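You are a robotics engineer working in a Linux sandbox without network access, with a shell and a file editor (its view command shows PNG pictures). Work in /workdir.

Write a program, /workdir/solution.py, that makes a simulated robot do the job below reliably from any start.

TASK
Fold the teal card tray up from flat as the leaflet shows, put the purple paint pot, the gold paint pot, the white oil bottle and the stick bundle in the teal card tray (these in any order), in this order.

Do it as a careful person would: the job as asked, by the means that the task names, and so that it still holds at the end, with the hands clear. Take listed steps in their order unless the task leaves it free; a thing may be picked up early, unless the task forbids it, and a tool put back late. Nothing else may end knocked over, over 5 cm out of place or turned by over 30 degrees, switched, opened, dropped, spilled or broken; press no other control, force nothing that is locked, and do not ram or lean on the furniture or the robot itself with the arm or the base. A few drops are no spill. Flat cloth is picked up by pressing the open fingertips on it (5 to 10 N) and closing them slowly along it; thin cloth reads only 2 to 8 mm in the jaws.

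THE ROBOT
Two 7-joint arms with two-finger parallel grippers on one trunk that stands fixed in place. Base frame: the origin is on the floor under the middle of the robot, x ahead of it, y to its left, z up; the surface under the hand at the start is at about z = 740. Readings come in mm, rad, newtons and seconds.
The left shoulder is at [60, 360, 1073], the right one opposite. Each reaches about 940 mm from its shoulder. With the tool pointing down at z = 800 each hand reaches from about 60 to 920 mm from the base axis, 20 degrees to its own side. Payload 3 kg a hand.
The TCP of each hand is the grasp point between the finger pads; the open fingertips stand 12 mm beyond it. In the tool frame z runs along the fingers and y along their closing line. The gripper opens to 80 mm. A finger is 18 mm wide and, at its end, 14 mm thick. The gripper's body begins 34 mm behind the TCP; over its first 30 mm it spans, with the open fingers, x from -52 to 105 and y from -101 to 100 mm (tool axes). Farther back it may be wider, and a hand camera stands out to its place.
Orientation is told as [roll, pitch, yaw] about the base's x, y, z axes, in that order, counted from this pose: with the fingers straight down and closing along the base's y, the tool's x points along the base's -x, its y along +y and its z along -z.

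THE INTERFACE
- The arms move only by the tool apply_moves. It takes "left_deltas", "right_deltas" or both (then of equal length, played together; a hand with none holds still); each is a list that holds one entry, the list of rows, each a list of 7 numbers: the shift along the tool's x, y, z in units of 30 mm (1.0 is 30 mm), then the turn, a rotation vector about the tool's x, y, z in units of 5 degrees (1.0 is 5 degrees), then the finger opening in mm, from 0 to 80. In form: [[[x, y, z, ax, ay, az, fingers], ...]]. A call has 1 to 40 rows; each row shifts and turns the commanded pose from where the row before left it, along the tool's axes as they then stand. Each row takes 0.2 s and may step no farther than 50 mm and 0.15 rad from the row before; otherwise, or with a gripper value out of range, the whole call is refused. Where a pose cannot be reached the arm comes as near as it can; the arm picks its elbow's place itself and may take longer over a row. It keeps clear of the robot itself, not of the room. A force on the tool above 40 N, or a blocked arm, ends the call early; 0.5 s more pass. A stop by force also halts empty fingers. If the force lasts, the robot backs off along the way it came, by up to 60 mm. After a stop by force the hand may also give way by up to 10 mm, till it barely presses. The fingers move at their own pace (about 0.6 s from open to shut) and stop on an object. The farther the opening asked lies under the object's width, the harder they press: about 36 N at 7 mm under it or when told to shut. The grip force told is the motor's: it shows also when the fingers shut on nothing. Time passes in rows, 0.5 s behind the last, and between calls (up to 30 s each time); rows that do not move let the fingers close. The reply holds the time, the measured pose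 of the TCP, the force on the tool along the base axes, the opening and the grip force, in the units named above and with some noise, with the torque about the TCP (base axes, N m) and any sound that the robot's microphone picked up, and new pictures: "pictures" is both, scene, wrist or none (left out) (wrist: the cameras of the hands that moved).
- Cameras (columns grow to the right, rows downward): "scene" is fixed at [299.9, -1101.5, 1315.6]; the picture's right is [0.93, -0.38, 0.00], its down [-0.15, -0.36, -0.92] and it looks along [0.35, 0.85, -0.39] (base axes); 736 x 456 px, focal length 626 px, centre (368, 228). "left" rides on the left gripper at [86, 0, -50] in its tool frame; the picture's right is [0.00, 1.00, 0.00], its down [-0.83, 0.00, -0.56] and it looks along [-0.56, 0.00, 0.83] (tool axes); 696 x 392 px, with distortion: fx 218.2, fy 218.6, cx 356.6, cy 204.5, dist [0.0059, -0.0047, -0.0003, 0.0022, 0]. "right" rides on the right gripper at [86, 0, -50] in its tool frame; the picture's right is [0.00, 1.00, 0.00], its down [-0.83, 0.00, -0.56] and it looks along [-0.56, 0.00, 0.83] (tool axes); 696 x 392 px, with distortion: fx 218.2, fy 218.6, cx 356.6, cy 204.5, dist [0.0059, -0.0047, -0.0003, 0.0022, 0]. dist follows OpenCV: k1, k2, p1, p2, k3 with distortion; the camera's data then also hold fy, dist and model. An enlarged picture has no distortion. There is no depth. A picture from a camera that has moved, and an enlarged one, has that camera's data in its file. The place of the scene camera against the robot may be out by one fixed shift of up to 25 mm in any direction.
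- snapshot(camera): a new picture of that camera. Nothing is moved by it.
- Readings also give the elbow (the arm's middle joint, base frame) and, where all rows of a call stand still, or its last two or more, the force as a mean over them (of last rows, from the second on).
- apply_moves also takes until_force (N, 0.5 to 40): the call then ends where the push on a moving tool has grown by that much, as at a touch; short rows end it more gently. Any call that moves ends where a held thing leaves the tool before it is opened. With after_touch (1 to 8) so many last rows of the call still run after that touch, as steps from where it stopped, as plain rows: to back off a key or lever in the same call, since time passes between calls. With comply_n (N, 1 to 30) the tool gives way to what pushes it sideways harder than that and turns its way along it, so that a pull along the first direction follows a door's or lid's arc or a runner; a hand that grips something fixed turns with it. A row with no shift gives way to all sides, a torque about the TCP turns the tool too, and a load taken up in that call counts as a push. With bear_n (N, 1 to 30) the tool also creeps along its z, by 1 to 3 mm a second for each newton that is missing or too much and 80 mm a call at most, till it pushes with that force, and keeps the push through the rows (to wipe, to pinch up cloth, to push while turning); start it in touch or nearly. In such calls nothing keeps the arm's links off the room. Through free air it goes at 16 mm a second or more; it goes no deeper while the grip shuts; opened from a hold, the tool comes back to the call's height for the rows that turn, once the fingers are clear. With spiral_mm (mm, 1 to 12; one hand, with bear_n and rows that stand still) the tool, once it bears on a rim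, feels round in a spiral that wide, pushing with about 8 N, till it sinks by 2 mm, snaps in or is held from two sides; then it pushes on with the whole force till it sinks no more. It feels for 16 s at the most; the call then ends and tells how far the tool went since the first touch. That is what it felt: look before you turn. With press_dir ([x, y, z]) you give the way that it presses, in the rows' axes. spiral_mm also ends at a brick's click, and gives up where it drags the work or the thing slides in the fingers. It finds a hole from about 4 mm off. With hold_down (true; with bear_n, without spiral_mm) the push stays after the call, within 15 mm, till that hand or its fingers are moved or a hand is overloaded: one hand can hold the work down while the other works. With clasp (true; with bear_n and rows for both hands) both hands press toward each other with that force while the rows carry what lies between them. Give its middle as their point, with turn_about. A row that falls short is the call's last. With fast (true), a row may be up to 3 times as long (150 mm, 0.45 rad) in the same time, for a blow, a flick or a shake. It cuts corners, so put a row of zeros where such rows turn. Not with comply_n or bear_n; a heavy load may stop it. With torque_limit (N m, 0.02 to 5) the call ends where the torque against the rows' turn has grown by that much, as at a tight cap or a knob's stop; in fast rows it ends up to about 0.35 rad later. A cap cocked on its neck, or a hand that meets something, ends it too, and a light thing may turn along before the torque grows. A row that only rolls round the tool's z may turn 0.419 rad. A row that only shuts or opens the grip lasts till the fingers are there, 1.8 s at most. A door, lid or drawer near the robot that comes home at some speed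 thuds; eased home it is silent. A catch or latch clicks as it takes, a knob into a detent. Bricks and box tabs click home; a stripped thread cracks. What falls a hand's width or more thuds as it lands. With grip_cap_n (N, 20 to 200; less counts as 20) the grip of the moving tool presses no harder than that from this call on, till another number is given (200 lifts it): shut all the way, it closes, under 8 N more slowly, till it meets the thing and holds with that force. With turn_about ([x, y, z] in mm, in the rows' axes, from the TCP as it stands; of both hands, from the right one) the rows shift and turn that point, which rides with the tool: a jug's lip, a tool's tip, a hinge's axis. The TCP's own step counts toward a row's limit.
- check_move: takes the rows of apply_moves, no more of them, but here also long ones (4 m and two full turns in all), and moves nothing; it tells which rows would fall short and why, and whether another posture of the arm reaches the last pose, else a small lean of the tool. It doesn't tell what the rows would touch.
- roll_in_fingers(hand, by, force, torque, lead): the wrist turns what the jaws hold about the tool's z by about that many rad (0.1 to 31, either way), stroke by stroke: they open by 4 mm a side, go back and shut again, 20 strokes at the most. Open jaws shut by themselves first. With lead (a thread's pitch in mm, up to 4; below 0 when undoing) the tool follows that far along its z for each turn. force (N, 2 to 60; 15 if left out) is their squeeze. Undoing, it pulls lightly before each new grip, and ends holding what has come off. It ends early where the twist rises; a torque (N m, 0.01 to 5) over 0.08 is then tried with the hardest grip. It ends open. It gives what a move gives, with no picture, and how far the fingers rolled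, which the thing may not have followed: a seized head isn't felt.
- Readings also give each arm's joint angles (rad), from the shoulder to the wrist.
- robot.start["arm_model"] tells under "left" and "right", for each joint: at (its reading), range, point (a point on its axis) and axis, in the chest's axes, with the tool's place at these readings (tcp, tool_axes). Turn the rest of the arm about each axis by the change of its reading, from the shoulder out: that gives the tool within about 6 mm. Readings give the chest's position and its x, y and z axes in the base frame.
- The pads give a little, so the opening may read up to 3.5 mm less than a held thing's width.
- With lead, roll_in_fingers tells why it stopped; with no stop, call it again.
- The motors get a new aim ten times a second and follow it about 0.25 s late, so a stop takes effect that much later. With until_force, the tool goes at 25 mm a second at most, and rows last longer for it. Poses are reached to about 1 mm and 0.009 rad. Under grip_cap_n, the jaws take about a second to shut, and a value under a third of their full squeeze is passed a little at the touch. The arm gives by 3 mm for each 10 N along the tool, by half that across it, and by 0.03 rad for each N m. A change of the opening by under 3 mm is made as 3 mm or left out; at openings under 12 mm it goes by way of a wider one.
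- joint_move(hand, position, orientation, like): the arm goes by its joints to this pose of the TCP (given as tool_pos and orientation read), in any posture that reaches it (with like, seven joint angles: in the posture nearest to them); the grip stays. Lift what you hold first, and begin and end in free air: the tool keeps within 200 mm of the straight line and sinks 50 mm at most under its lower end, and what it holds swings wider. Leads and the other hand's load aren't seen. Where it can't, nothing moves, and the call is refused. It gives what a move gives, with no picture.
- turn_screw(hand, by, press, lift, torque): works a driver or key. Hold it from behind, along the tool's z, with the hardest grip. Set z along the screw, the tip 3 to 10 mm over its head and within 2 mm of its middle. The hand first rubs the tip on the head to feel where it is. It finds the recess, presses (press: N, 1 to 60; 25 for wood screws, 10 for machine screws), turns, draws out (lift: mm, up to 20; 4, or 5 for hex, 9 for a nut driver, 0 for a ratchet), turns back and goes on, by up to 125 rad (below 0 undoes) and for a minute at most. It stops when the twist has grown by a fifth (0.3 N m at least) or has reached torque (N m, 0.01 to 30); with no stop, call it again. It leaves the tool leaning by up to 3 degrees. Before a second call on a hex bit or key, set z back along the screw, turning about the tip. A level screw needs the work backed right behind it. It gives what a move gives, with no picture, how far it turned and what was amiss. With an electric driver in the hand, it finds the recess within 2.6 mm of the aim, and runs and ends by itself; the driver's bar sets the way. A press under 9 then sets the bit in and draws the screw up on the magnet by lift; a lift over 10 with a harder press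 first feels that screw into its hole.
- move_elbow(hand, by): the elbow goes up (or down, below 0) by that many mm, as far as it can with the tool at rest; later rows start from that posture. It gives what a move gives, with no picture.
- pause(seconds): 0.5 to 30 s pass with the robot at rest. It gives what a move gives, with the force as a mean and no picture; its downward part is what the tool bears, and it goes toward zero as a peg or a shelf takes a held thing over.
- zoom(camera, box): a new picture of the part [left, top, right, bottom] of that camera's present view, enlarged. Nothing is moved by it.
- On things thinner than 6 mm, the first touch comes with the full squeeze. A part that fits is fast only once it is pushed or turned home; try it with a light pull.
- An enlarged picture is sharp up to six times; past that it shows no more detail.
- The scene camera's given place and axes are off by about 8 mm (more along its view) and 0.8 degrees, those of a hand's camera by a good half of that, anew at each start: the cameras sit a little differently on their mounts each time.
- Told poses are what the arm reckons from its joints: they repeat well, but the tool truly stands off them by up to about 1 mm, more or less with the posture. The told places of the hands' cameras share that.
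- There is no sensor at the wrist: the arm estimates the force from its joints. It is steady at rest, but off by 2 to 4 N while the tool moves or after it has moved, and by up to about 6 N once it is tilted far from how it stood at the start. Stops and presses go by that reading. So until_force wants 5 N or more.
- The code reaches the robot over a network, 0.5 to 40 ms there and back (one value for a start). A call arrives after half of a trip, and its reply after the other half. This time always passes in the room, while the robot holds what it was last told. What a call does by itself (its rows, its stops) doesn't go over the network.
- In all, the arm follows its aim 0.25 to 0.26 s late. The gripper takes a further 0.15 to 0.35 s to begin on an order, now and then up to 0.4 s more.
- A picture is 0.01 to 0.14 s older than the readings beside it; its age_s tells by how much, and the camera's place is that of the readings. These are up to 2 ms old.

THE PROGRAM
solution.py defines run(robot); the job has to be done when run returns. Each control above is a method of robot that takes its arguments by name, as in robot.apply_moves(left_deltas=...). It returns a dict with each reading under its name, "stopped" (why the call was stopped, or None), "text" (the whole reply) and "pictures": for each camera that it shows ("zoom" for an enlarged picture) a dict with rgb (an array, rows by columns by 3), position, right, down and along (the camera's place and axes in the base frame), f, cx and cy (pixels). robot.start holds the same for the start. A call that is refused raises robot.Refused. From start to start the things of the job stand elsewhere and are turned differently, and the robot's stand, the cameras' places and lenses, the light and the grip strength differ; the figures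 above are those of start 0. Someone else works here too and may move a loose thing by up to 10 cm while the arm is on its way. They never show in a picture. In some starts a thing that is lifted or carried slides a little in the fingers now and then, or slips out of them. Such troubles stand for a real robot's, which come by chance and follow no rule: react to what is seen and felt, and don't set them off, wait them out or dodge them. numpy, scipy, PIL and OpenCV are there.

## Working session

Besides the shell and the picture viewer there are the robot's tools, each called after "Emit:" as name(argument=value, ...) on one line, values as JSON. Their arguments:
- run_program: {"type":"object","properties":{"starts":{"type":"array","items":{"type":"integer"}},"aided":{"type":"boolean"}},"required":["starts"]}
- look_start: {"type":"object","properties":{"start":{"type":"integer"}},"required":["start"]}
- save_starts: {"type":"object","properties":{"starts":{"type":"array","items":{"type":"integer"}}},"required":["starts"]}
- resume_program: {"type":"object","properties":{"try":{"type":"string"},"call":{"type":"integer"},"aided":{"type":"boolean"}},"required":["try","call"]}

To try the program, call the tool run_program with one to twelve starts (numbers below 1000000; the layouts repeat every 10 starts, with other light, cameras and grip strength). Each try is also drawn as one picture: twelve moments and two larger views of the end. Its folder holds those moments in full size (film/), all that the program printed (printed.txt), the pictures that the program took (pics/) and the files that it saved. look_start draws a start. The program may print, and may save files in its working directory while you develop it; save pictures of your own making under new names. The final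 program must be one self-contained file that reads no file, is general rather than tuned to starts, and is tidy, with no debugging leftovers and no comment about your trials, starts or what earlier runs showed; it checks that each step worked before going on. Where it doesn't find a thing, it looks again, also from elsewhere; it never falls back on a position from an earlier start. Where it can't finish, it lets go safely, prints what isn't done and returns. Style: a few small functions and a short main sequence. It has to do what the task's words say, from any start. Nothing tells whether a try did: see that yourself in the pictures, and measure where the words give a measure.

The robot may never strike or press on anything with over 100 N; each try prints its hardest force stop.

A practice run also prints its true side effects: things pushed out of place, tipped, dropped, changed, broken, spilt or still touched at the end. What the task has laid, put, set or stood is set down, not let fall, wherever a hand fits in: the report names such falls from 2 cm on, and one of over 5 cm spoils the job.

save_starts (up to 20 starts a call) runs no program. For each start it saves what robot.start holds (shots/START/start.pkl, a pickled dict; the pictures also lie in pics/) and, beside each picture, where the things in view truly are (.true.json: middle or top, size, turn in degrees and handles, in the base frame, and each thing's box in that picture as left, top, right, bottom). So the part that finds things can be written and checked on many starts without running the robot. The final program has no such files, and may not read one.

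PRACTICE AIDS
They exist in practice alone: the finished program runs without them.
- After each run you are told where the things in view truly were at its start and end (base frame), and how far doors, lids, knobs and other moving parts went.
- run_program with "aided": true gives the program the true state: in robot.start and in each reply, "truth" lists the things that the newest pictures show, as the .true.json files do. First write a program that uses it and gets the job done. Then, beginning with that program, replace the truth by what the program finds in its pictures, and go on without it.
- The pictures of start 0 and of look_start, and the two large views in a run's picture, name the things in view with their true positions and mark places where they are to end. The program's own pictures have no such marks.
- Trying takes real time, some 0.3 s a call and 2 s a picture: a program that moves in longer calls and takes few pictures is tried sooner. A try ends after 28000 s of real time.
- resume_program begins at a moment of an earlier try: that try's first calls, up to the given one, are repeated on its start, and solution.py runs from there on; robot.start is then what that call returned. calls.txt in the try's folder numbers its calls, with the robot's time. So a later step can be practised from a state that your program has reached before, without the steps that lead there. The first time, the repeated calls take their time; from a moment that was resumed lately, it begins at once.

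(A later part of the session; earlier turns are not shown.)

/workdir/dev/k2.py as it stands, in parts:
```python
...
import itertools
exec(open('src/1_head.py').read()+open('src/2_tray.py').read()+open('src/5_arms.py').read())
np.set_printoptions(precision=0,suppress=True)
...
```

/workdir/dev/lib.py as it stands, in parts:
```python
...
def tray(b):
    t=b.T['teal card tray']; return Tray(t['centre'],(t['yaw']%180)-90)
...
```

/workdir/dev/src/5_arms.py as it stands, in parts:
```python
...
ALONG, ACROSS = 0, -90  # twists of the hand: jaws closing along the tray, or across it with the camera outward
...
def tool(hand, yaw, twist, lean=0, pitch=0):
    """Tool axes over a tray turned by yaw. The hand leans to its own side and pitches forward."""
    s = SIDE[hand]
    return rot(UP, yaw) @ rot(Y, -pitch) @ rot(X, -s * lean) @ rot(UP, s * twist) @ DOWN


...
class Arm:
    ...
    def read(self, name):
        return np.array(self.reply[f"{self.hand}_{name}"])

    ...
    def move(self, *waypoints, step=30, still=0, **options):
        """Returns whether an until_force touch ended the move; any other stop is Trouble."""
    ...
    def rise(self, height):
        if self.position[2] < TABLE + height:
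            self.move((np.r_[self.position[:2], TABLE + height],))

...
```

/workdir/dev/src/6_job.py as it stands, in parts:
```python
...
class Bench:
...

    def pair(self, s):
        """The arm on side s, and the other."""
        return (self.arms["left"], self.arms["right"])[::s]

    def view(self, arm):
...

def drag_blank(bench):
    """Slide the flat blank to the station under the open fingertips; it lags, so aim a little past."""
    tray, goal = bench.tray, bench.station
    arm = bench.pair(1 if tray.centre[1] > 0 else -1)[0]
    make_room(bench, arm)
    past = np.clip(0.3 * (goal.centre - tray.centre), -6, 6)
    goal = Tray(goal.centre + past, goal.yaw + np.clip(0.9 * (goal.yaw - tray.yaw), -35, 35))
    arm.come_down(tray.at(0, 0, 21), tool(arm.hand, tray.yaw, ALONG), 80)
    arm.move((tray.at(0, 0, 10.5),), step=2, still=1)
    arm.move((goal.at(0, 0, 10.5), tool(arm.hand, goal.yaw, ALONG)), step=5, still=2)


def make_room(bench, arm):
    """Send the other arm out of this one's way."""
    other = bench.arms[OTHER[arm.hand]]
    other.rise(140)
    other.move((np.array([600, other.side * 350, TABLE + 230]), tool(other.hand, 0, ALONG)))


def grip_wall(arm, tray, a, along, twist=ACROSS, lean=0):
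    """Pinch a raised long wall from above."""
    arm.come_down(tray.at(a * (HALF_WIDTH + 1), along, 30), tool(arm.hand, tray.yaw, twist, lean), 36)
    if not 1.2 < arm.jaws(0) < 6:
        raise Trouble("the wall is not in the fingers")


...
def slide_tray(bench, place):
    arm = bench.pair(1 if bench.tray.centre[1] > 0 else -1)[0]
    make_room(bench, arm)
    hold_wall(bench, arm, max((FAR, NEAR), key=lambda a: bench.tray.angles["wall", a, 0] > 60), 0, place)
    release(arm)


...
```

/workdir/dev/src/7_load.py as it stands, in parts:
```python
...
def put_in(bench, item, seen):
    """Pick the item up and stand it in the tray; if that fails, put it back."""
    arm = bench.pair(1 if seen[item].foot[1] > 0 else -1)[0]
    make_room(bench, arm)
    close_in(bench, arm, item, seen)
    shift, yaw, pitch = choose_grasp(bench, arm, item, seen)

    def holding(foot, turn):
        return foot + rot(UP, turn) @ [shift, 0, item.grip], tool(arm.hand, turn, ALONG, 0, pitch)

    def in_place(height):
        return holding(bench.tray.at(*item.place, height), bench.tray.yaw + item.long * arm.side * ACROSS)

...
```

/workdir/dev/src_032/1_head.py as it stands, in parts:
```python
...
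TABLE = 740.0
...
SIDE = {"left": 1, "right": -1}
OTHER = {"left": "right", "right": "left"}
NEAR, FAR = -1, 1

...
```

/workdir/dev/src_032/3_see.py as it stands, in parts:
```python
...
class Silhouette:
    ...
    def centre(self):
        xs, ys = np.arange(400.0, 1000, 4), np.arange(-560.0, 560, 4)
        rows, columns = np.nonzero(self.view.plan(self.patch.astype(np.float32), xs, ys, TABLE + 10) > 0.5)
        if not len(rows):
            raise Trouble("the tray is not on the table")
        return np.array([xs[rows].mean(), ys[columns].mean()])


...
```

```bash
cd /workdir/dev; ./pr 036_start1006 | grep -B4 -A6 "not in the fingers"; ./pr 036_start1008 | grep -B4 -A6 "not in the fingers"; grep "stand_by<survey" ../runs/036_start1006/joints.txt | sed -n '9,12p;21,24p' | cut -c1-110;  grep "seat_tabs<" ../runs/036_start1006/joints.txt | sed -n '1p;9p' | cut -c1-110
```

```text
t724 [644.3  -2.1   0.7] 89 91 92 92 92 92 89 88 180 180 fit 0.001 err [ 0.3 -0.1  0.7]  true 90 90 90 90 90 90 90 90 179 179 el 368 -361
   seen [('stic', ([ 7.4, -2.7,  8.5]), 0.9), ('purp', ([-30.6, -37. ,   2.9]), 0.8), ('whit', ([ 682.7, -324.2,  746.7]), 0.76), ('gold', ([810.7, 306.2, 749. ]), 0.87)]
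   close gold paint pot (([811. , 305.7, 749. ]), -29, 0.92) 0 0 0
   true [811.0, 306.0, 771.0] -102.0 0 [749.0, 793.0]
gold paint pot: it is not in the fingers
t761 [644.3  -1.9   0.6] 89 91 92 92 92 92 89 88 180 180 fit 0.001 err [0.3 0.1 0.6]  true 90 90 90 90 90 90 90 90 179 179 el 362 -360
   seen [('stic', ([ 7.6, -2.9,  9. ]), 0.9), ('purp', ([-30.4, -37.3,   3.4]), 0.84), ('whit', ([ 682.5, -324. ,  746.9]), 0.76), ('gold', ([743.2, 328.5, 749. ]), 0.89)]
   close gold paint pot (([744.1, 328.6, 749. ]), -3, 0.92) 0 0 0
   true [744.0, 329.0, 771.0] -101.0 0 [749.0, 793.0]
   watch [644.   -3.2   0.5] 0.004 0.001 45.7
   t802 stopped in row 15 (left hand): touch 
t720 [643.2 -40.4  -0.1] 90 92 91 90 92 92 90 91 180 180 fit 0.001 err [ 0.2 -0.4 -0.1]  true 90 90 90 90 90 90 90 90 179 179 el 361 -362
   seen [('stic', ([ 6.3, -0.5,  9. ]), 0.9), ('purp', ([-33. , -38.1,   3.4]), 0.85), ('whit', ([ 665.5, -401.7,  749. ]), 0.75), ('gold', ([724.9, 318.6, 749. ]), 0.88)]
   close gold paint pot (([726. , 318.1, 749. ]), -11, 0.91) 0 0 0
   true [724.0, 317.0, 771.0] 90.0 0 [749.0, 793.0]
gold paint pot: it is not in the fingers
t760 [643.3 -40.3  -0.1] 90 92 91 90 92 92 90 91 180 180 fit 0.001 err [ 0.3 -0.3 -0.1]  true 90 90 90 90 90 90 90 90 179 179 el 360 -361
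   seen [('stic', ([ 6.1, -0.6,  9. ]), 0.9), ('purp', ([-33.1, -38.3,   3.6]), 0.86), ('whit', ([ 665.4, -401.9,  749. ]), 0.75), ('gold', ([673.3, 328.2, 749. ]), 0.89)]
   close gold paint pot (([674.4, 327.7, 749. ]), 30, 0.92) 0 0 0
   true [673.0, 327.0, 771.0] 90.0 0 [749.0, 793.0]
   watch [643.4 -39.5  -0.4] 0.008 0.007 45.9
   t801 stopped in row 15 (left hand): touch 
148.7 stand_by<survey l [543 184 955] [  6   2  10 135  22  39   0] [ 153  334 1385]
151.9 stand_by<survey r [ 543 -187  955] [  4   2  11 135  22  39   0] [ 152 -334 1385]
195.7 stand_by<survey l [542 185 955] [  1   2  15 135  22  39   0] [ 152  335 1385]
198.8 stand_by<survey r [ 542 -184  954] [  7   2   9 135  22  39   0] [ 151 -334 1386]
428.5 stand_by<survey l [543 183 955] [  6   2  11 135  22  39   0] [ 152  334 1385]
432.1 stand_by<survey r [ 543 -187  955] [  4   2  12 135  22  39   0] [ 151 -335 1386]
483.3 stand_by<survey l [543 183 954] [  6   2  10 135  22  39   0] [ 151  333 1385]
486.9 stand_by<survey r [ 543 -186  954] [  6   2  10 135  22  39   0] [ 151 -334 1386]
464.0 seat_tabs<roll_end l [582  92 774] [ 21  35   5 117  -6  27  31] [ 288  260 1284]
574.2 seat_tabs<roll_end r [584 -96 773] [ 30  36  -2 113 -13  35  39] [ 281 -234 1277]
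```

```bash
cd /workdir/dev; python3 - <<'E'
p='src/6_job.py'; s=open(p).read()
s=s.replace('''    arm = bench.pair(1 if tray.centre[1] > 0 else -1)[0]
    make_room(bench, arm)
    grip_wall(arm, tray, NEAR, 0, -ACROSS, 12)
''','''    arm = take_arm(bench, -tray.yaw if abs(tray.yaw) > 15 else tray.centre[1])
    grip_wall(arm, tray, NEAR, 0, -ACROSS, 12)
''')
s=s.replace('''    arm = bench.pair(1 if tray.centre[1] > 0 else -1)[0]
    make_room(bench, arm)
    past''','''    arm = take_arm(bench, tray.centre[1])
    past''')
s=s.replace('''    arm = bench.pair(1 if bench.tray.centre[1] > 0 else -1)[0]
    make_room(bench, arm)
    hold_wall''','''    arm = take_arm(bench, bench.tray.centre[1])
    hold_wall''')
old=s[s.index("def make_room"):s.index("def grip_wall")]
s=s.replace(old,'')
s=s.replace('''def drag_blank(bench):''','''def take_arm(bench, y):
    """The arm on the side of y, once the other is out of its way."""
    arm, other = bench.pair(y)
    other.rise(140)
    other.move((np.array([600, other.side * 350, TABLE + 230]), tool(other.hand, 0, ALONG)))
    return arm


def drag_blank(bench):''')
s=s.replace('''    def pair(self, s):
        """The arm on side s, and the other."""
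        return (self.arms["left"], self.arms["right"])[::s]
''','''    def pair(self, y):
        """The arm on the side of y, and the other."""
        return (self.arms["left"], self.arms["right"])[::1 if y > 0 else -1]
''')
s=s.replace("bench.pair(1 if tray.centre[1] > 0 else -1)","bench.pair(tray.centre[1])")
open(p,'w').write(s)
p='src/7_load.py'; s=open(p).read()
s=s.replace('''        arm = bench.pair(1 if bench.tray.centre[1] > 0 else -1)[0]
        make_room(bench, arm)
''','''        arm = take_arm(bench, bench.tray.centre[1])
''')
s=s.replace('''    arm = bench.pair(1 if seen[item].foot[1] > 0 else -1)[0]
    make_room(bench, arm)
''','''    arm = take_arm(bench, seen[item].foot[1])
''')
open(p,'w').write(s)
p='src/1_head.py'; s=open(p).read()
s=s.replace('OTHER = {"left": "right", "right": "left"}\n','')
open(p,'w').write(s)
E
grep -n "make_room\|OTHER" src/*; ./mk2 dbg.py
```

```text
(no output)
```

Emit:
run_program(starts=[2010,2021,2032,2043,2054,2065,2076,2087,2098,2109,223,2115], aided=true)

```text
start 2010: the program ran to its end; ended at 849 s after 426 calls; force stops 0; side effects: none; picture: runs/037_start2010/film.png
truly, at the start (base frame, mm): teal card tray middle [717.0, -1.0, 741.0], turned -115.0 degrees; purple paint pot middle [685.0, 381.0, 771.0], turned -115.0 degrees; teal card tray inside top [720.0, -2.0, 743.0], turned -115.0 degrees; gold paint pot middle [785.0, 334.0, 771.0], turned -115.0 degrees; white oil bottle middle [812.0, -407.0, 781.0], turned 78.0 degrees; stick bundle middle [680.0, -378.0, 759.0], turned 168.0 degrees; teal card tray right inner wall middle [639.0, -168.0, 741.0], turned to 0.0 degrees (shut 90.0, open 0.0); teal card tray right wall top middle [651.0, -141.0, 741.0], turned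 to 0.0 degrees (shut 90.0, open 0.0); teal card tray right front ear middle [586.0, -75.0, 741.0], turned to 0.0 degrees (shut 90.0, open 0.0); teal card tray right outer wall middle [664.0, -114.0, 741.0], turned to 0.0 degrees (shut 90.0, open 0.0); teal card tray left front ear middle [690.0, 147.0, 741.0], turned to 0.0 degrees (shut 90.0, open 0.0); teal card tray right back ear middle [744.0, -148.0, 741.0], turned to 0.0 degrees (shut 90.0, open 0.0); teal card tray front wall middle [637.0, 37.0, 741.0], turned to 0.0 degrees (shut 90.0, open 0.0); pot board middle [730.0, 359.0, 744.0], turned -115.0 degrees; sundries board middle [729.0, -388.0, 744.0], turned 78.0 degrees; teal card tray left outer wall middle [770.0, 113.0, 741.0], turned to 0.0 degrees (shut 90.0, open 0.0)
truly, at the end (base frame, mm): teal card tray middle [644.0, -12.0, 741.0], turned 90.0 degrees; purple paint pot middle [614.0, -50.0, 765.0], turned -115.0 degrees; teal card tray inside top [640.0, -12.0, 743.0], turned 90.0 degrees; gold paint pot middle [613.0, 26.0, 765.0], turned -115.0 degrees; white oil bottle middle [683.0, -13.0, 775.0], turned 79.0 degrees; stick bundle middle [652.0, -13.0, 753.0], turned -90.0 degrees; pot board middle [730.0, 359.0, 744.0], turned -115.0 degrees; sundries board middle [729.0, -388.0, 744.0], turned 78.0 degrees; teal card tray left wall top middle [644.0, -107.0, 794.0], turned to 92.3 degrees (shut 90.0, open 0.0); teal card tray left front ear middle [679.0, -107.0, 767.0], turned to 89.5 degrees (shut 90.0, open 0.0); teal card tray left outer wall middle [644.0, -110.0, 768.0], turned to 89.5 degrees (shut 90.0, open 0.0); teal card tray right wall top middle [643.0, 83.0, 794.0], turned to 94.1 degrees (shut 90.0, open 0.0); teal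 card tray left inner wall middle [644.0, -103.0, 768.0], turned to 86.9 degrees (shut 90.0, open 0.0); teal card tray right front ear middle [678.0, 84.0, 767.0], turned to 89.5 degrees (shut 90.0, open 0.0); teal card tray right outer wall middle [643.0, 87.0, 768.0], turned to 89.5 degrees (shut 90.0, open 0.0); teal card tray right inner wall middle [643.0, 80.0, 768.0], turned to 85.1 degrees (shut 90.0, open 0.0)
truly, parts that move: teal card tray right inner wall turns from 90 (shut) to 0 (open) degrees: 0 at the start, 0 to 108.9 on the way, 85.1 at the end; teal card tray right wall top turns from 90 (shut) to 0 (open) degrees: 0 at the start, 0 to 98.9 on the way, 94.1 at the end; teal card tray right front ear turns from 90 (shut) to 0 (open) degrees: 0 at the start, -9.1 to 155.7 on the way, 89.5 at the end; teal card tray right outer wall turns from 90 (shut) to 0 (open) degrees: 0 at the start, 0 to 90.7 on the way, 89.5 at the end; teal card tray left front ear turns from 90 (shut) to 0 (open) degrees: 0 at the start, -9.1 to 155.2 on the way, 89.5 at the end; teal card tray right back ear turns from 90 (shut) to 0 (open) degrees: 0 at the start, -8.7 to 155.9 on the way, 89.5 at the end; teal card tray front wall turns from 90 (shut) to 0 (open) degrees: 0 at the start, 0 to 138.9 on the way, 90.1 at the end; teal card tray left outer wall turns from 90 (shut) to 0 (open) degrees: 0 at the start, 0 to 90.5 on the way, 89.5 at the end

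start 2021: the program ran to its end; ended at 931 s after 470 calls; force stops 1, the hardest at 51 N; side effects: none; picture: runs/037_start2021/film.png
truly, at the start (base frame, mm): teal card tray middle [745.0, -54.0, 741.0], turned 94.0 degrees; purple paint pot middle [783.0, 328.0, 771.0], turned 89.0 degrees; teal card tray inside top [741.0, -54.0, 743.0], turned 94.0 degrees; gold paint pot middle [673.0, 331.0, 771.0], turned 89.0 degrees; white oil bottle middle [670.0, -356.0, 781.0], turned -87.0 degrees; stick bundle middle [805.0, -348.0, 759.0], turned 3.0 degrees; teal card tray left back ear middle [668.0, -182.0, 741.0], turned to 0.0 degrees (shut 90.0, open 0.0); teal card tray right back ear middle [649.0, 61.0, 741.0], turned to 0.0 degrees (shut 90.0, open 0.0); teal card tray left inner wall middle [759.0, -238.0, 741.0], turned to 0.0 degrees (shut 90.0, open 0.0); teal card tray left wall top middle [757.0, -208.0, 741.0], turned to 0.0 degrees (shut 90.0, open 0.0); pot board middle [733.0, 329.0, 744.0], turned 89.0 degrees; sundries board middle [755.0, -351.0, 744.0], turned -87.0 degrees; teal card tray left outer wall middle [755.0, -179.0, 741.0], turned to 0.0 degrees (shut 90.0, open 0.0); teal card tray right inner wall middle [730.0, 130.0, 741.0], turned to 0.0 degrees (shut 90.0, open 0.0); teal card tray back wall middle [657.0, -61.0, 741.0], turned to 0.0 degrees (shut 90.0, open 0.0); teal card tray right wall top middle [733.0, 100.0, 741.0], turned to 0.0 degrees (shut 90.0, open 0.0)
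truly, at the end (base frame, mm): teal card tray middle [645.0, -7.0, 741.0], turned -90.0 degrees; purple paint pot middle [612.0, -44.0, 765.0], turned 88.0 degrees; teal card tray inside top [649.0, -7.0, 743.0], turned -90.0 degrees; gold paint pot middle [613.0, 30.0, 765.0], turned 88.0 degrees; white oil bottle middle [685.0, -7.0, 775.0], turned -86.0 degrees; stick bundle middle [654.0, -9.0, 753.0], turned 90.0 degrees; pot board middle [733.0, 329.0, 744.0], turned 89.0 degrees; sundries board middle [755.0, -351.0, 744.0], turned -87.0 degrees; teal card tray right wall top middle [644.0, -102.0, 794.0], turned to 91.6 degrees (shut 90.0, open 0.0); teal card tray right back ear middle [679.0, -102.0, 767.0], turned to 89.5 degrees (shut 90.0, open 0.0); teal card tray left wall top middle [645.0, 88.0, 795.0], turned to 79.0 degrees (shut 90.0, open 0.0); teal card tray right outer wall middle [644.0, -105.0, 768.0], turned to 89.5 degrees (shut 90.0, open 0.0); teal card tray left back ear middle [679.0, 88.0, 767.0], turned to 89.5 degrees (shut 90.0, open 0.0); teal card tray right inner wall middle [644.0, -98.0, 768.0], turned to 87.6 degrees (shut 90.0, open 0.0); teal card tray left outer wall middle [645.0, 92.0, 768.0], turned to 89.6 degrees (shut 90.0, open 0.0); teal card tray left inner wall middle [645.0, 85.0, 770.0], turned to 100.1 degrees (shut 90.0, open 0.0)
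truly, parts that move: teal card tray left back ear turns from 90 (shut) to 0 (open) degrees: 0 at the start, -8.5 to 155.1 on the way, 89.5 at the end; teal card tray right back ear turns from 90 (shut) to 0 (open) degrees: 0 at the start, -8.5 to 155.6 on the way, 89.5 at the end; teal card tray left inner wall turns from 90 (shut) to 0 (open) degrees: 0 at the start, 0 to 111 on the way, 100.1 at the end; teal card tray left wall top turns from 90 (shut) to 0 (open) degrees: 0 at the start, 0 to 98.9 on the way, 79 at the end; teal card tray left outer wall turns from 90 (shut) to 0 (open) degrees: 0 at the start, 0 to 90.8 on the way, 89.6 at the end; teal card tray right inner wall turns from 90 (shut) to 0 (open) degrees: 0 at the start, 0 to 110.2 on the way, 87.6 at the end; teal card tray back wall turns from 90 (shut) to 0 (open) degrees: 0 at the start, 0 to 138.6 on the way, 90.3 at the end; teal card tray right wall top turns from 90 (shut) to 0 (open) degrees: 0 at the start, 0 to 99.4 on the way, 91.6 at the end

start 2032: the program ran to its end; ended at 836 s after 424 calls; force stops 0; side effects: none; picture: runs/037_start2032/film.png
truly, at the start (base frame, mm): teal card tray middle [696.0, -51.0, 741.0], turned 51.0 degrees; purple paint pot middle [812.0, 334.0, 771.0], turned 102.0 degrees; teal card tray inside top [692.0, -49.0, 743.0], turned 51.0 degrees; gold paint pot middle [704.0, 311.0, 771.0], turned 102.0 degrees; white oil bottle middle [647.0, -398.0, 781.0], turned -84.0 degrees; stick bundle middle [781.0, -384.0, 759.0], turned 6.0 degrees; teal card tray right back ear middle [704.0, 98.0, 741.0], turned to 0.0 degrees (shut 90.0, open 0.0); teal card tray left inner wall middle [581.0, -195.0, 741.0], turned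 to 0.0 degrees (shut 90.0, open 0.0); teal card tray left wall top middle [599.0, -173.0, 741.0], turned to 0.0 degrees (shut 90.0, open 0.0); pot board middle [763.0, 324.0, 744.0], turned 102.0 degrees; teal card tray left front ear middle [687.0, -201.0, 741.0], turned to 0.0 degrees (shut 90.0, open 0.0); teal card tray left outer wall middle [618.0, -149.0, 741.0], turned to 0.0 degrees (shut 90.0, open 0.0); teal card tray back wall middle [627.0, 4.0, 741.0], turned to 0.0 degrees (shut 90.0, open 0.0); teal card tray left back ear middle [552.0, -93.0, 741.0], turned to 0.0 degrees (shut 90.0, open 0.0); teal card tray right wall top middle [792.0, 70.0, 741.0], turned to 0.0 degrees (shut 90.0, open 0.0); teal card tray right inner wall middle [810.0, 93.0, 741.0], turned to 0.0 degrees (shut 90.0, open 0.0)
truly, at the end (base frame, mm): teal card tray middle [644.0, -40.0, 741.0], turned -90.0 degrees; purple paint pot middle [614.0, -77.0, 765.0], turned 102.0 degrees; teal card tray inside top [648.0, -40.0, 743.0], turned -90.0 degrees; gold paint pot middle [613.0, -4.0, 765.0], turned 101.0 degrees; white oil bottle middle [685.0, -43.0, 775.0], turned -84.0 degrees; stick bundle middle [650.0, -41.0, 753.0], turned 90.0 degrees; pot board middle [763.0, 324.0, 744.0], turned 102.0 degrees; sundries board middle [732.0, -389.0, 744.0], turned -84.0 degrees; teal card tray right wall top middle [643.0, -136.0, 794.0], turned to 92.7 degrees (shut 90.0, open 0.0); teal card tray right outer wall middle [643.0, -139.0, 768.0], turned to 89.5 degrees (shut 90.0, open 0.0); teal card tray right inner wall middle [643.0, -132.0, 768.0], turned to 86.6 degrees (shut 90.0, open 0.0); teal card tray left wall top middle [644.0, 55.0, 794.0], turned to 92.0 degrees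 (shut 90.0, open 0.0); teal card tray left back ear middle [679.0, 55.0, 767.0], turned to 89.5 degrees (shut 90.0, open 0.0); teal card tray back wall middle [705.0, -41.0, 768.0], turned to 90.1 degrees (shut 90.0, open 0.0); teal card tray left outer wall middle [644.0, 58.0, 768.0], turned to 89.5 degrees (shut 90.0, open 0.0); teal card tray left inner wall middle [644.0, 51.0, 768.0], turned to 87.3 degrees (shut 90.0, open 0.0)
truly, parts that move: teal card tray right back ear turns from 90 (shut) to 0 (open) degrees: 0 at the start, -6.7 to 154.8 on the way, 89.5 at the end; teal card tray left inner wall turns from 90 (shut) to 0 (open) degrees: 0 at the start, 0 to 110 on the way, 87.3 at the end; teal card tray left wall top turns from 90 (shut) to 0 (open) degrees: 0 at the start, 0 to 98.8 on the way, 92 at the end; teal card tray left front ear turns from 90 (shut) to 0 (open) degrees: 0 at the start, -6.4 to 156.9 on the way, 89.5 at the end; teal card tray left outer wall turns from 90 (shut) to 0 (open) degrees: 0 at the start, 0 to 90.8 on the way, 89.5 at the end; teal card tray back wall turns from 90 (shut) to 0 (open) degrees: 0 at the start, 0 to 137.8 on the way, 90.1 at the end; teal card tray left back ear turns from 90 (shut) to 0 (open) degrees: 0 at the start, -6.7 to 155.5 on the way, 89.5 at the end; teal card tray right wall top turns from 90 (shut) to 0 (open) degrees: 0 at the start, 0 to 99.5 on the way, 92.7 at the end

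start 2043: the program ran to its end; ended at 841 s after 426 calls; force stops 0; side effects: none; picture: runs/037_start2043/film.png
truly, at the start (base frame, mm): teal card tray middle [766.0, 4.0, 741.0], turned -89.0 degrees; purple paint pot middle [684.0, 316.0, 771.0], turned -106.0 degrees; teal card tray inside top [770.0, 4.0, 743.0], turned -89.0 degrees; gold paint pot middle [790.0, 285.0, 771.0], turned -106.0 degrees; white oil bottle middle [666.0, -372.0, 781.0], turned -82.0 degrees; stick bundle middle [800.0, -353.0, 759.0], turned 8.0 degrees; pot board middle [732.0, 302.0, 744.0], turned -106.0 degrees; teal card tray left front ear middle [676.0, 124.0, 741.0], turned to 0.0 degrees (shut 90.0, open 0.0); teal card tray left inner wall middle [762.0, 188.0, 741.0], turned to 0.0 degrees (shut 90.0, open 0.0); teal card tray left wall top middle [762.0, 159.0, 741.0], turned to 0.0 degrees (shut 90.0, open 0.0); teal card tray right front ear middle [682.0, -120.0, 741.0], turned to 0.0 degrees (shut 90.0, open 0.0); teal card tray left outer wall middle [763.0, 129.0, 741.0], turned to 0.0 degrees (shut 90.0, open 0.0); teal card tray right inner wall middle [771.0, -180.0, 741.0], turned to 0.0 degrees (shut 90.0, open 0.0); teal card tray right wall top middle [770.0, -151.0, 741.0], turned to 0.0 degrees (shut 90.0, open 0.0); teal card tray right outer wall middle [769.0, -121.0, 741.0], turned to 0.0 degrees (shut 90.0, open 0.0); sundries board middle [750.0, -360.0, 744.0], turned -82.0 degrees
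truly, at the end (base frame, mm): teal card tray middle [644.0, -32.0, 741.0], turned 90.0 degrees; purple paint pot middle [614.0, -70.0, 765.0], turned -105.0 degrees; teal card tray inside top [640.0, -33.0, 743.0], turned 90.0 degrees; gold paint pot middle [613.0, 5.0, 765.0], turned -106.0 degrees; white oil bottle middle [682.0, -32.0, 775.0], turned -81.0 degrees; stick bundle middle [652.0, -36.0, 753.0], turned 91.0 degrees; pot board middle [732.0, 302.0, 744.0], turned -106.0 degrees; sundries board middle [750.0, -360.0, 744.0], turned -82.0 degrees; teal card tray left wall top middle [645.0, -128.0, 794.0], turned to 94.3 degrees (shut 90.0, open 0.0); teal card tray left front ear middle [679.0, -127.0, 767.0], turned to 89.5 degrees (shut 90.0, open 0.0); teal card tray left outer wall middle [645.0, -131.0, 768.0], turned to 89.5 degrees (shut 90.0, open 0.0); teal card tray left inner wall middle [645.0, -124.0, 768.0], turned to 84.9 degrees (shut 90.0, open 0.0); teal card tray right wall top middle [643.0, 63.0, 794.0], turned to 92.5 degrees (shut 90.0, open 0.0); teal card tray right front ear middle [677.0, 63.0, 767.0], turned to 89.5 degrees (shut 90.0, open 0.0); teal card tray right outer wall middle [643.0, 66.0, 768.0], turned to 89.5 degrees (shut 90.0, open 0.0); teal card tray right inner wall middle [643.0, 59.0, 768.0], turned to 86.7 degrees (shut 90.0, open 0.0)
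truly, parts that move: teal card tray left front ear turns from 90 (shut) to 0 (open) degrees: 0 at the start, -9.1 to 154.3 on the way, 89.5 at the end; teal card tray left inner wall turns from 90 (shut) to 0 (open) degrees: 0 at the start, 0 to 109.4 on the way, 84.9 at the end; teal card tray left wall top turns from 90 (shut) to 0 (open) degrees: 0 at the start, 0 to 99.2 on the way, 94.3 at the end; teal card tray right front ear turns from 90 (shut) to 0 (open) degrees: 0 at the start, -9.1 to 157.9 on the way, 89.5 at the end; teal card tray left outer wall turns from 90 (shut) to 0 (open) degrees: 0 at the start, 0 to 90.6 on the way, 89.5 at the end; teal card tray right inner wall turns from 90 (shut) to 0 (open) degrees: 0 at the start, 0 to 109.5 on the way, 86.7 at the end; teal card tray right wall top turns from 90 (shut) to 0 (open) degrees: 0 at the start, 0 to 98.6 on the way, 92.5 at the end; teal card tray right outer wall turns from 90 (shut) to 0 (open) degrees: 0 at the start, 0 to 90.7 on the way, 89.5 at the end

start 2054: the program ran to its end; ended at 866 s after 434 calls; force stops 2, the hardest at 54 N; side effects: none; picture: runs/037_start2054/film.png
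truly, at the start (base frame, mm): teal card tray middle [730.0, -63.0, 741.0], turned 87.0 degrees; purple paint pot middle [830.0, 375.0, 771.0], turned 131.0 degrees; teal card tray inside top [726.0, -63.0, 743.0], turned 87.0 degrees; gold paint pot middle [746.0, 303.0, 771.0], turned 131.0 degrees; white oil bottle middle [676.0, -387.0, 781.0], turned -91.0 degrees; stick bundle middle [811.0, -390.0, 759.0], turned -1.0 degrees; teal card tray right back ear middle [649.0, 63.0, 741.0], turned to 0.0 degrees (shut 90.0, open 0.0); teal card tray right inner wall middle [739.0, 121.0, 741.0], turned to 0.0 degrees (shut 90.0, open 0.0); teal card tray right wall top middle [737.0, 91.0, 741.0], turned to 0.0 degrees (shut 90.0, open 0.0); teal card tray right outer wall middle [736.0, 62.0, 741.0], turned to 0.0 degrees (shut 90.0, open 0.0); teal card tray back wall middle [642.0, -59.0, 741.0], turned to 0.0 degrees (shut 90.0, open 0.0); teal card tray left back ear middle [637.0, -181.0, 741.0], turned to 0.0 degrees (shut 90.0, open 0.0); teal card tray left inner wall middle [721.0, -247.0, 741.0], turned to 0.0 degrees (shut 90.0, open 0.0); teal card tray left wall top middle [722.0, -218.0, 741.0], turned to 0.0 degrees (shut 90.0, open 0.0); teal card tray right front ear middle [822.0, 54.0, 741.0], turned to 0.0 degrees (shut 90.0, open 0.0); teal card tray left outer wall middle [724.0, -188.0, 741.0], turned to 0.0 degrees (shut 90.0, open 0.0)
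truly, at the end (base frame, mm): teal card tray middle [643.0, -56.0, 741.0], turned -90.0 degrees; purple paint pot middle [611.0, -94.0, 765.0], turned 131.0 degrees; teal card tray inside top [647.0, -56.0, 743.0], turned -90.0 degrees; gold paint pot middle [612.0, -21.0, 765.0], turned 130.0 degrees; white oil bottle middle [684.0, -56.0, 775.0], turned -92.0 degrees; stick bundle middle [653.0, -57.0, 753.0], turned 89.0 degrees; pot board middle [792.0, 342.0, 744.0], turned 131.0 degrees; sundries board middle [761.0, -389.0, 744.0], turned -91.0 degrees; teal card tray right wall top middle [643.0, -151.0, 794.0], turned to 93.1 degrees (shut 90.0, open 0.0); teal card tray right outer wall middle [643.0, -154.0, 768.0], turned to 89.5 degrees (shut 90.0, open 0.0); teal card tray right inner wall middle [643.0, -147.0, 768.0], turned to 86.1 degrees (shut 90.0, open 0.0); teal card tray back wall middle [705.0, -56.0, 768.0], turned to 90.2 degrees (shut 90.0, open 0.0); teal card tray left wall top middle [644.0, 40.0, 795.0], turned to 78.9 degrees (shut 90.0, open 0.0); teal card tray left back ear middle [678.0, 39.0, 767.0], turned to 89.5 degrees (shut 90.0, open 0.0); teal card tray left outer wall middle [644.0, 43.0, 768.0], turned to 89.6 degrees (shut 90.0, open 0.0); teal card tray left inner wall middle [644.0, 36.0, 770.0], turned to 100.2 degrees (shut 90.0, open 0.0)
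truly, parts that move: teal card tray right back ear turns from 90 (shut) to 0 (open) degrees: 0 at the start, -7.2 to 156.8 on the way, 89.5 at the end; teal card tray right inner wall turns from 90 (shut) to 0 (open) degrees: 0 at the start, 0 to 110.6 on the way, 86.1 at the end; teal card tray right wall top turns from 90 (shut) to 0 (open) degrees: 0 at the start, 0 to 99.1 on the way, 93.1 at the end; teal card tray right outer wall turns from 90 (shut) to 0 (open) degrees: 0 at the start, 0 to 90.5 on the way, 89.5 at the end; teal card tray back wall turns from 90 (shut) to 0 (open) degrees: 0 at the start, 0 to 138 on the way, 90.2 at the end; teal card tray left back ear turns from 90 (shut) to 0 (open) degrees: 0 at the start, -7.2 to 155.4 on the way, 89.5 at the end; teal card tray left inner wall turns from 90 (shut) to 0 (open) degrees: 0 at the start, 0 to 109.6 on the way, 100.2 at the end; teal card tray left wall top turns from 90 (shut) to 0 (open) degrees: 0 at the start, 0 to 98.9 on the way, 78.9 at the end

start 2065: the program ran to its end; ended at 855 s after 431 calls; force stops 1, the hardest at 40 N; side effects: none; picture: runs/037_start2065/film.png
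truly, at the start (base frame, mm): teal card tray middle [726.0, 32.0, 741.0], turned -106.0 degrees; purple paint pot middle [819.0, 296.0, 771.0], turned 75.0 degrees; teal card tray inside top [730.0, 31.0, 743.0], turned -106.0 degrees; gold paint pot middle [713.0, 325.0, 771.0], turned 75.0 degrees; white oil bottle middle [705.0, -398.0, 781.0], turned -76.0 degrees; stick bundle middle [836.0, -364.0, 759.0], turned 14.0 degrees; teal card tray right inner wall middle [677.0, -145.0, 741.0], turned to 0.0 degrees (shut 90.0, open 0.0); teal card tray left front ear middle [675.0, 173.0, 741.0], turned to 0.0 degrees (shut 90.0, open 0.0); teal card tray right wall top middle [685.0, -117.0, 741.0], turned to 0.0 degrees (shut 90.0, open 0.0); teal card tray right front ear middle [610.0, -62.0, 741.0], turned to 0.0 degrees (shut 90.0, open 0.0); teal card tray right outer wall middle [693.0, -88.0, 741.0], turned to 0.0 degrees (shut 90.0, open 0.0); pot board middle [771.0, 309.0, 744.0], turned 75.0 degrees; teal card tray left inner wall middle [775.0, 210.0, 741.0], turned to 0.0 degrees (shut 90.0, open 0.0); teal card tray left wall top middle [767.0, 182.0, 741.0], turned to 0.0 degrees (shut 90.0, open 0.0); teal card tray left outer wall middle [759.0, 153.0, 741.0], turned to 0.0 degrees (shut 90.0, open 0.0); teal card tray right back ear middle [777.0, -108.0, 741.0], turned to 0.0 degrees (shut 90.0, open 0.0)
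truly, at the end (base frame, mm): teal card tray middle [643.0, -33.0, 741.0], turned 90.0 degrees; purple paint pot middle [613.0, -71.0, 765.0], turned 76.0 degrees; teal card tray inside top [639.0, -33.0, 743.0], turned 90.0 degrees; gold paint pot middle [613.0, 4.0, 765.0], turned 75.0 degrees; white oil bottle middle [682.0, -33.0, 775.0], turned -75.0 degrees; stick bundle middle [652.0, -35.0, 753.0], turned 91.0 degrees; pot board middle [771.0, 309.0, 744.0], turned 75.0 degrees; sundries board middle [787.0, -377.0, 744.0], turned -76.0 degrees; teal card tray left wall top middle [644.0, -128.0, 794.0], turned to 94.6 degrees (shut 90.0, open 0.0); teal card tray left outer wall middle [644.0, -132.0, 768.0], turned to 89.5 degrees (shut 90.0, open 0.0); teal card tray left inner wall middle [644.0, -125.0, 768.0], turned to 84.6 degrees (shut 90.0, open 0.0); teal card tray right wall top middle [643.0, 62.0, 794.0], turned to 93.2 degrees (shut 90.0, open 0.0); teal card tray right front ear middle [677.0, 62.0, 767.0], turned to 89.5 degrees (shut 90.0, open 0.0); teal card tray right outer wall middle [643.0, 65.0, 768.0], turned to 89.5 degrees (shut 90.0, open 0.0); teal card tray right inner wall middle [643.0, 58.0, 768.0], turned to 86.0 degrees (shut 90.0, open 0.0); teal card tray front wall middle [705.0, -33.0, 768.0], turned to 90.2 degrees (shut 90.0, open 0.0)
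truly, parts that move: teal card tray right inner wall turns from 90 (shut) to 0 (open) degrees: 0 at the start, 0 to 110.7 on the way, 86 at the end; teal card tray left front ear turns from 90 (shut) to 0 (open) degrees: 0 at the start, -9.8 to 153.2 on the way, 89.5 at the end; teal card tray right wall top turns from 90 (shut) to 0 (open) degrees: 0 at the start, 0 to 99.4 on the way, 93.2 at the end; teal card tray right front ear turns from 90 (shut) to 0 (open) degrees: 0 at the start, -9.8 to 154.9 on the way, 89.5 at the end; teal card tray right outer wall turns from 90 (shut) to 0 (open) degrees: 0 at the start, 0 to 90.6 on the way, 89.5 at the end; teal card tray left inner wall turns from 90 (shut) to 0 (open) degrees: 0 at the start, 0 to 109.2 on the way, 84.6 at the end; teal card tray left wall top turns from 90 (shut) to 0 (open) degrees: 0 at the start, 0 to 99.6 on the way, 94.6 at the end; teal card tray left outer wall turns from 90 (shut) to 0 (open) degrees: 0 at the start, 0 to 90.5 on the way, 89.5 at the end

start 2076: the program ran to its end; ended at 835 s after 427 calls; force stops 0; side effects: none; picture: runs/037_start2076/film.png
truly, at the start (base frame, mm): teal card tray middle [733.0, 10.0, 741.0], turned 76.0 degrees; purple paint pot middle [703.0, 328.0, 771.0], turned -102.0 degrees; teal card tray inside top [730.0, 11.0, 743.0], turned 76.0 degrees; gold paint pot middle [811.0, 306.0, 771.0], turned -102.0 degrees; white oil bottle middle [682.0, -324.0, 781.0], turned -91.0 degrees; stick bundle middle [817.0, -327.0, 759.0], turned -1.0 degrees; teal card tray left inner wall middle [689.0, -169.0, 741.0], turned to 0.0 degrees (shut 90.0, open 0.0); teal card tray left wall top middle [696.0, -140.0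, 741.0], turned to 0.0 degrees (shut 90.0, open 0.0); teal card tray left back ear middle [620.0, -87.0, 741.0], turned to 0.0 degrees (shut 90.0, open 0.0); teal card tray right back ear middle [679.0, 150.0, 741.0], turned to 0.0 degrees (shut 90.0, open 0.0); teal card tray left outer wall middle [703.0, -111.0, 741.0], turned to 0.0 degrees (shut 90.0, open 0.0); sundries board middle [767.0, -326.0, 744.0], turned -91.0 degrees; pot board middle [752.0, 318.0, 744.0], turned -102.0 degrees; teal card tray left front ear middle [788.0, -130.0, 741.0], turned to 0.0 degrees (shut 90.0, open 0.0); teal card tray right inner wall middle [778.0, 189.0, 741.0], turned to 0.0 degrees (shut 90.0, open 0.0); teal card tray right wall top middle [771.0, 160.0, 741.0], turned to 0.0 degrees (shut 90.0, open 0.0)
truly, at the end (base frame, mm): teal card tray middle [644.0, -1.0, 741.0], turned -90.0 degrees; purple paint pot middle [615.0, -40.0, 765.0], turned -100.0 degrees; teal card tray inside top [648.0, -1.0, 743.0], turned -90.0 degrees; gold paint pot middle [614.0, 34.0, 765.0], turned -100.0 degrees; white oil bottle middle [683.0, -1.0, 775.0], turned -90.0 degrees; stick bundle middle [653.0, -4.0, 753.0], turned 91.0 degrees; pot board middle [752.0, 318.0, 744.0], turned -102.0 degrees; sundries board middle [767.0, -326.0, 744.0], turned -91.0 degrees; teal card tray right wall top middle [645.0, -96.0, 794.0], turned to 94.3 degrees (shut 90.0, open 0.0); teal card tray left wall top middle [644.0, 94.0, 794.0], turned to 94.2 degrees (shut 90.0, open 0.0); teal card tray right back ear middle [679.0, -96.0, 767.0], turned to 89.5 degrees (shut 90.0, open 0.0); teal card tray left back ear middle [678.0, 94.0, 767.0], turned to 89.5 degrees (shut 90.0, open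 0.0); teal card tray right outer wall middle [645.0, -100.0, 768.0], turned to 89.5 degrees (shut 90.0, open 0.0); teal card tray left outer wall middle [644.0, 98.0, 768.0], turned to 89.5 degrees (shut 90.0, open 0.0); teal card tray right inner wall middle [645.0, -92.0, 768.0], turned to 84.9 degrees (shut 90.0, open 0.0); teal card tray left inner wall middle [644.0, 90.0, 768.0], turned to 85.0 degrees (shut 90.0, open 0.0)
truly, parts that move: teal card tray left inner wall turns from 90 (shut) to 0 (open) degrees: 0 at the start, 0 to 110.7 on the way, 85 at the end; teal card tray left wall top turns from 90 (shut) to 0 (open) degrees: 0 at the start, 0 to 99 on the way, 94.2 at the end; teal card tray left back ear turns from 90 (shut) to 0 (open) degrees: 0 at the start, -11 to 156.4 on the way, 89.5 at the end; teal card tray right back ear turns from 90 (shut) to 0 (open) degrees: 0 at the start, -11 to 156.2 on the way, 89.5 at the end; teal card tray left outer wall turns from 90 (shut) to 0 (open) degrees: 0 at the start, 0 to 90.7 on the way, 89.5 at the end; teal card tray left front ear turns from 90 (shut) to 0 (open) degrees: 0 at the start, -8.5 to 155.6 on the way, 89.5 at the end; teal card tray right inner wall turns from 90 (shut) to 0 (open) degrees: 0 at the start, 0 to 109.4 on the way, 84.9 at the end; teal card tray right wall top turns from 90 (shut) to 0 (open) degrees: 0 at the start, 0 to 99.5 on the way, 94.3 at the end

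start 2087: the program ran to its end; ended at 832 s after 421 calls; force stops 0; side effects: none; picture: runs/037_start2087/film.png
truly, at the start (base frame, mm): teal card tray middle [718.0, -61.0, 741.0], turned -93.0 degrees; purple paint pot middle [702.0, 305.0, 771.0], turned -99.0 degrees; teal card tray inside top [722.0, -61.0, 743.0], turned -93.0 degrees; gold paint pot middle [811.0, 288.0, 771.0], turned -99.0 degrees; white oil bottle middle [686.0, -358.0, 781.0], turned -81.0 degrees; stick bundle middle [819.0, -336.0, 759.0], turned 9.0 degrees; teal card tray left front ear middle [638.0, 65.0, 741.0], turned to 0.0 degrees (shut 90.0, open 0.0); teal card tray left inner wall middle [728.0, 123.0, 741.0], turned to 0.0 degrees (shut 90.0, open 0.0); teal card tray left wall top middle [726.0, 93.0, 741.0], turned to 0.0 degrees (shut 90.0, open 0.0); teal card tray left outer wall middle [724.0, 64.0, 741.0], turned to 0.0 degrees (shut 90.0, open 0.0); pot board middle [752.0, 297.0, 744.0], turned -99.0 degrees; teal card tray front wall middle [629.0, -56.0, 741.0], turned to 0.0 degrees (shut 90.0, open 0.0); teal card tray right front ear middle [624.0, -178.0, 741.0], turned to 0.0 degrees (shut 90.0, open 0.0); teal card tray right inner wall middle [707.0, -245.0, 741.0], turned to 0.0 degrees (shut 90.0, open 0.0); teal card tray right wall top middle [709.0, -216.0, 741.0], turned to 0.0 degrees (shut 90.0, open 0.0); teal card tray right outer wall middle [711.0, -186.0, 741.0], turned to 0.0 degrees (shut 90.0, open 0.0)
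truly, at the end (base frame, mm): teal card tray middle [645.0, -21.0, 741.0], turned 90.0 degrees; purple paint pot middle [613.0, -59.0, 765.0], turned -99.0 degrees; teal card tray inside top [641.0, -21.0, 743.0], turned 90.0 degrees; gold paint pot middle [613.0, 15.0, 765.0], turned -99.0 degrees; white oil bottle middle [642.0, -322.0, 765.0], turned -31.0 degrees; stick bundle middle [654.0, -22.0, 753.0], turned 90.0 degrees; pot board middle [752.0, 297.0, 744.0], turned -99.0 degrees; sundries board middle [770.0, -344.0, 744.0], turned -81.0 degrees; teal card tray left wall top middle [645.0, -116.0, 794.0], turned to 92.6 degrees (shut 90.0, open 0.0); teal card tray left front ear middle [679.0, -116.0, 767.0], turned to 89.5 degrees (shut 90.0, open 0.0); teal card tray left outer wall middle [645.0, -119.0, 768.0], turned to 89.5 degrees (shut 90.0, open 0.0); teal card tray left inner wall middle [645.0, -112.0, 768.0], turned to 86.6 degrees (shut 90.0, open 0.0); teal card tray right wall top middle [645.0, 75.0, 794.0], turned to 91.8 degrees (shut 90.0, open 0.0); teal card tray right front ear middle [679.0, 74.0, 767.0], turned to 89.5 degrees (shut 90.0, open 0.0); teal card tray right outer wall middle [645.0, 78.0, 768.0], turned to 89.5 degrees (shut 90.0, open 0.0); teal card tray right inner wall middle [645.0, 71.0, 768.0], turned to 87.4 degrees (shut 90.0, open 0.0)
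truly, parts that move: teal card tray left front ear turns from 90 (shut) to 0 (open) degrees: 0 at the start, -8.7 to 157 on the way, 89.5 at the end; teal card tray left inner wall turns from 90 (shut) to 0 (open) degrees: 0 at the start, 0 to 110.1 on the way, 86.6 at the end; teal card tray left wall top turns from 90 (shut) to 0 (open) degrees: 0 at the start, 0 to 98.9 on the way, 92.6 at the end; teal card tray left outer wall turns from 90 (shut) to 0 (open) degrees: 0 at the start, 0 to 90.6 on the way, 89.5 at the end; teal card tray front wall turns from 90 (shut) to 0 (open) degrees: 0 at the start, 0 to 138.8 on the way, 90.1 at the end; teal card tray right front ear turns from 90 (shut) to 0 (open) degrees: 0 at the start, -8.7 to 156.2 on the way, 89.5 at the end; teal card tray right inner wall turns from 90 (shut) to 0 (open) degrees: 0 at the start, 0 to 110.4 on the way, 87.4 at the end; teal card tray right wall top turns from 90 (shut) to 0 (open) degrees: 0 at the start, 0 to 99 on the way, 91.8 at the end

start 2098: the program ran to its end; ended at 846 s after 432 calls; force stops 1, the hardest at 40 N; side effects: none; picture: runs/037_start2098/film.png
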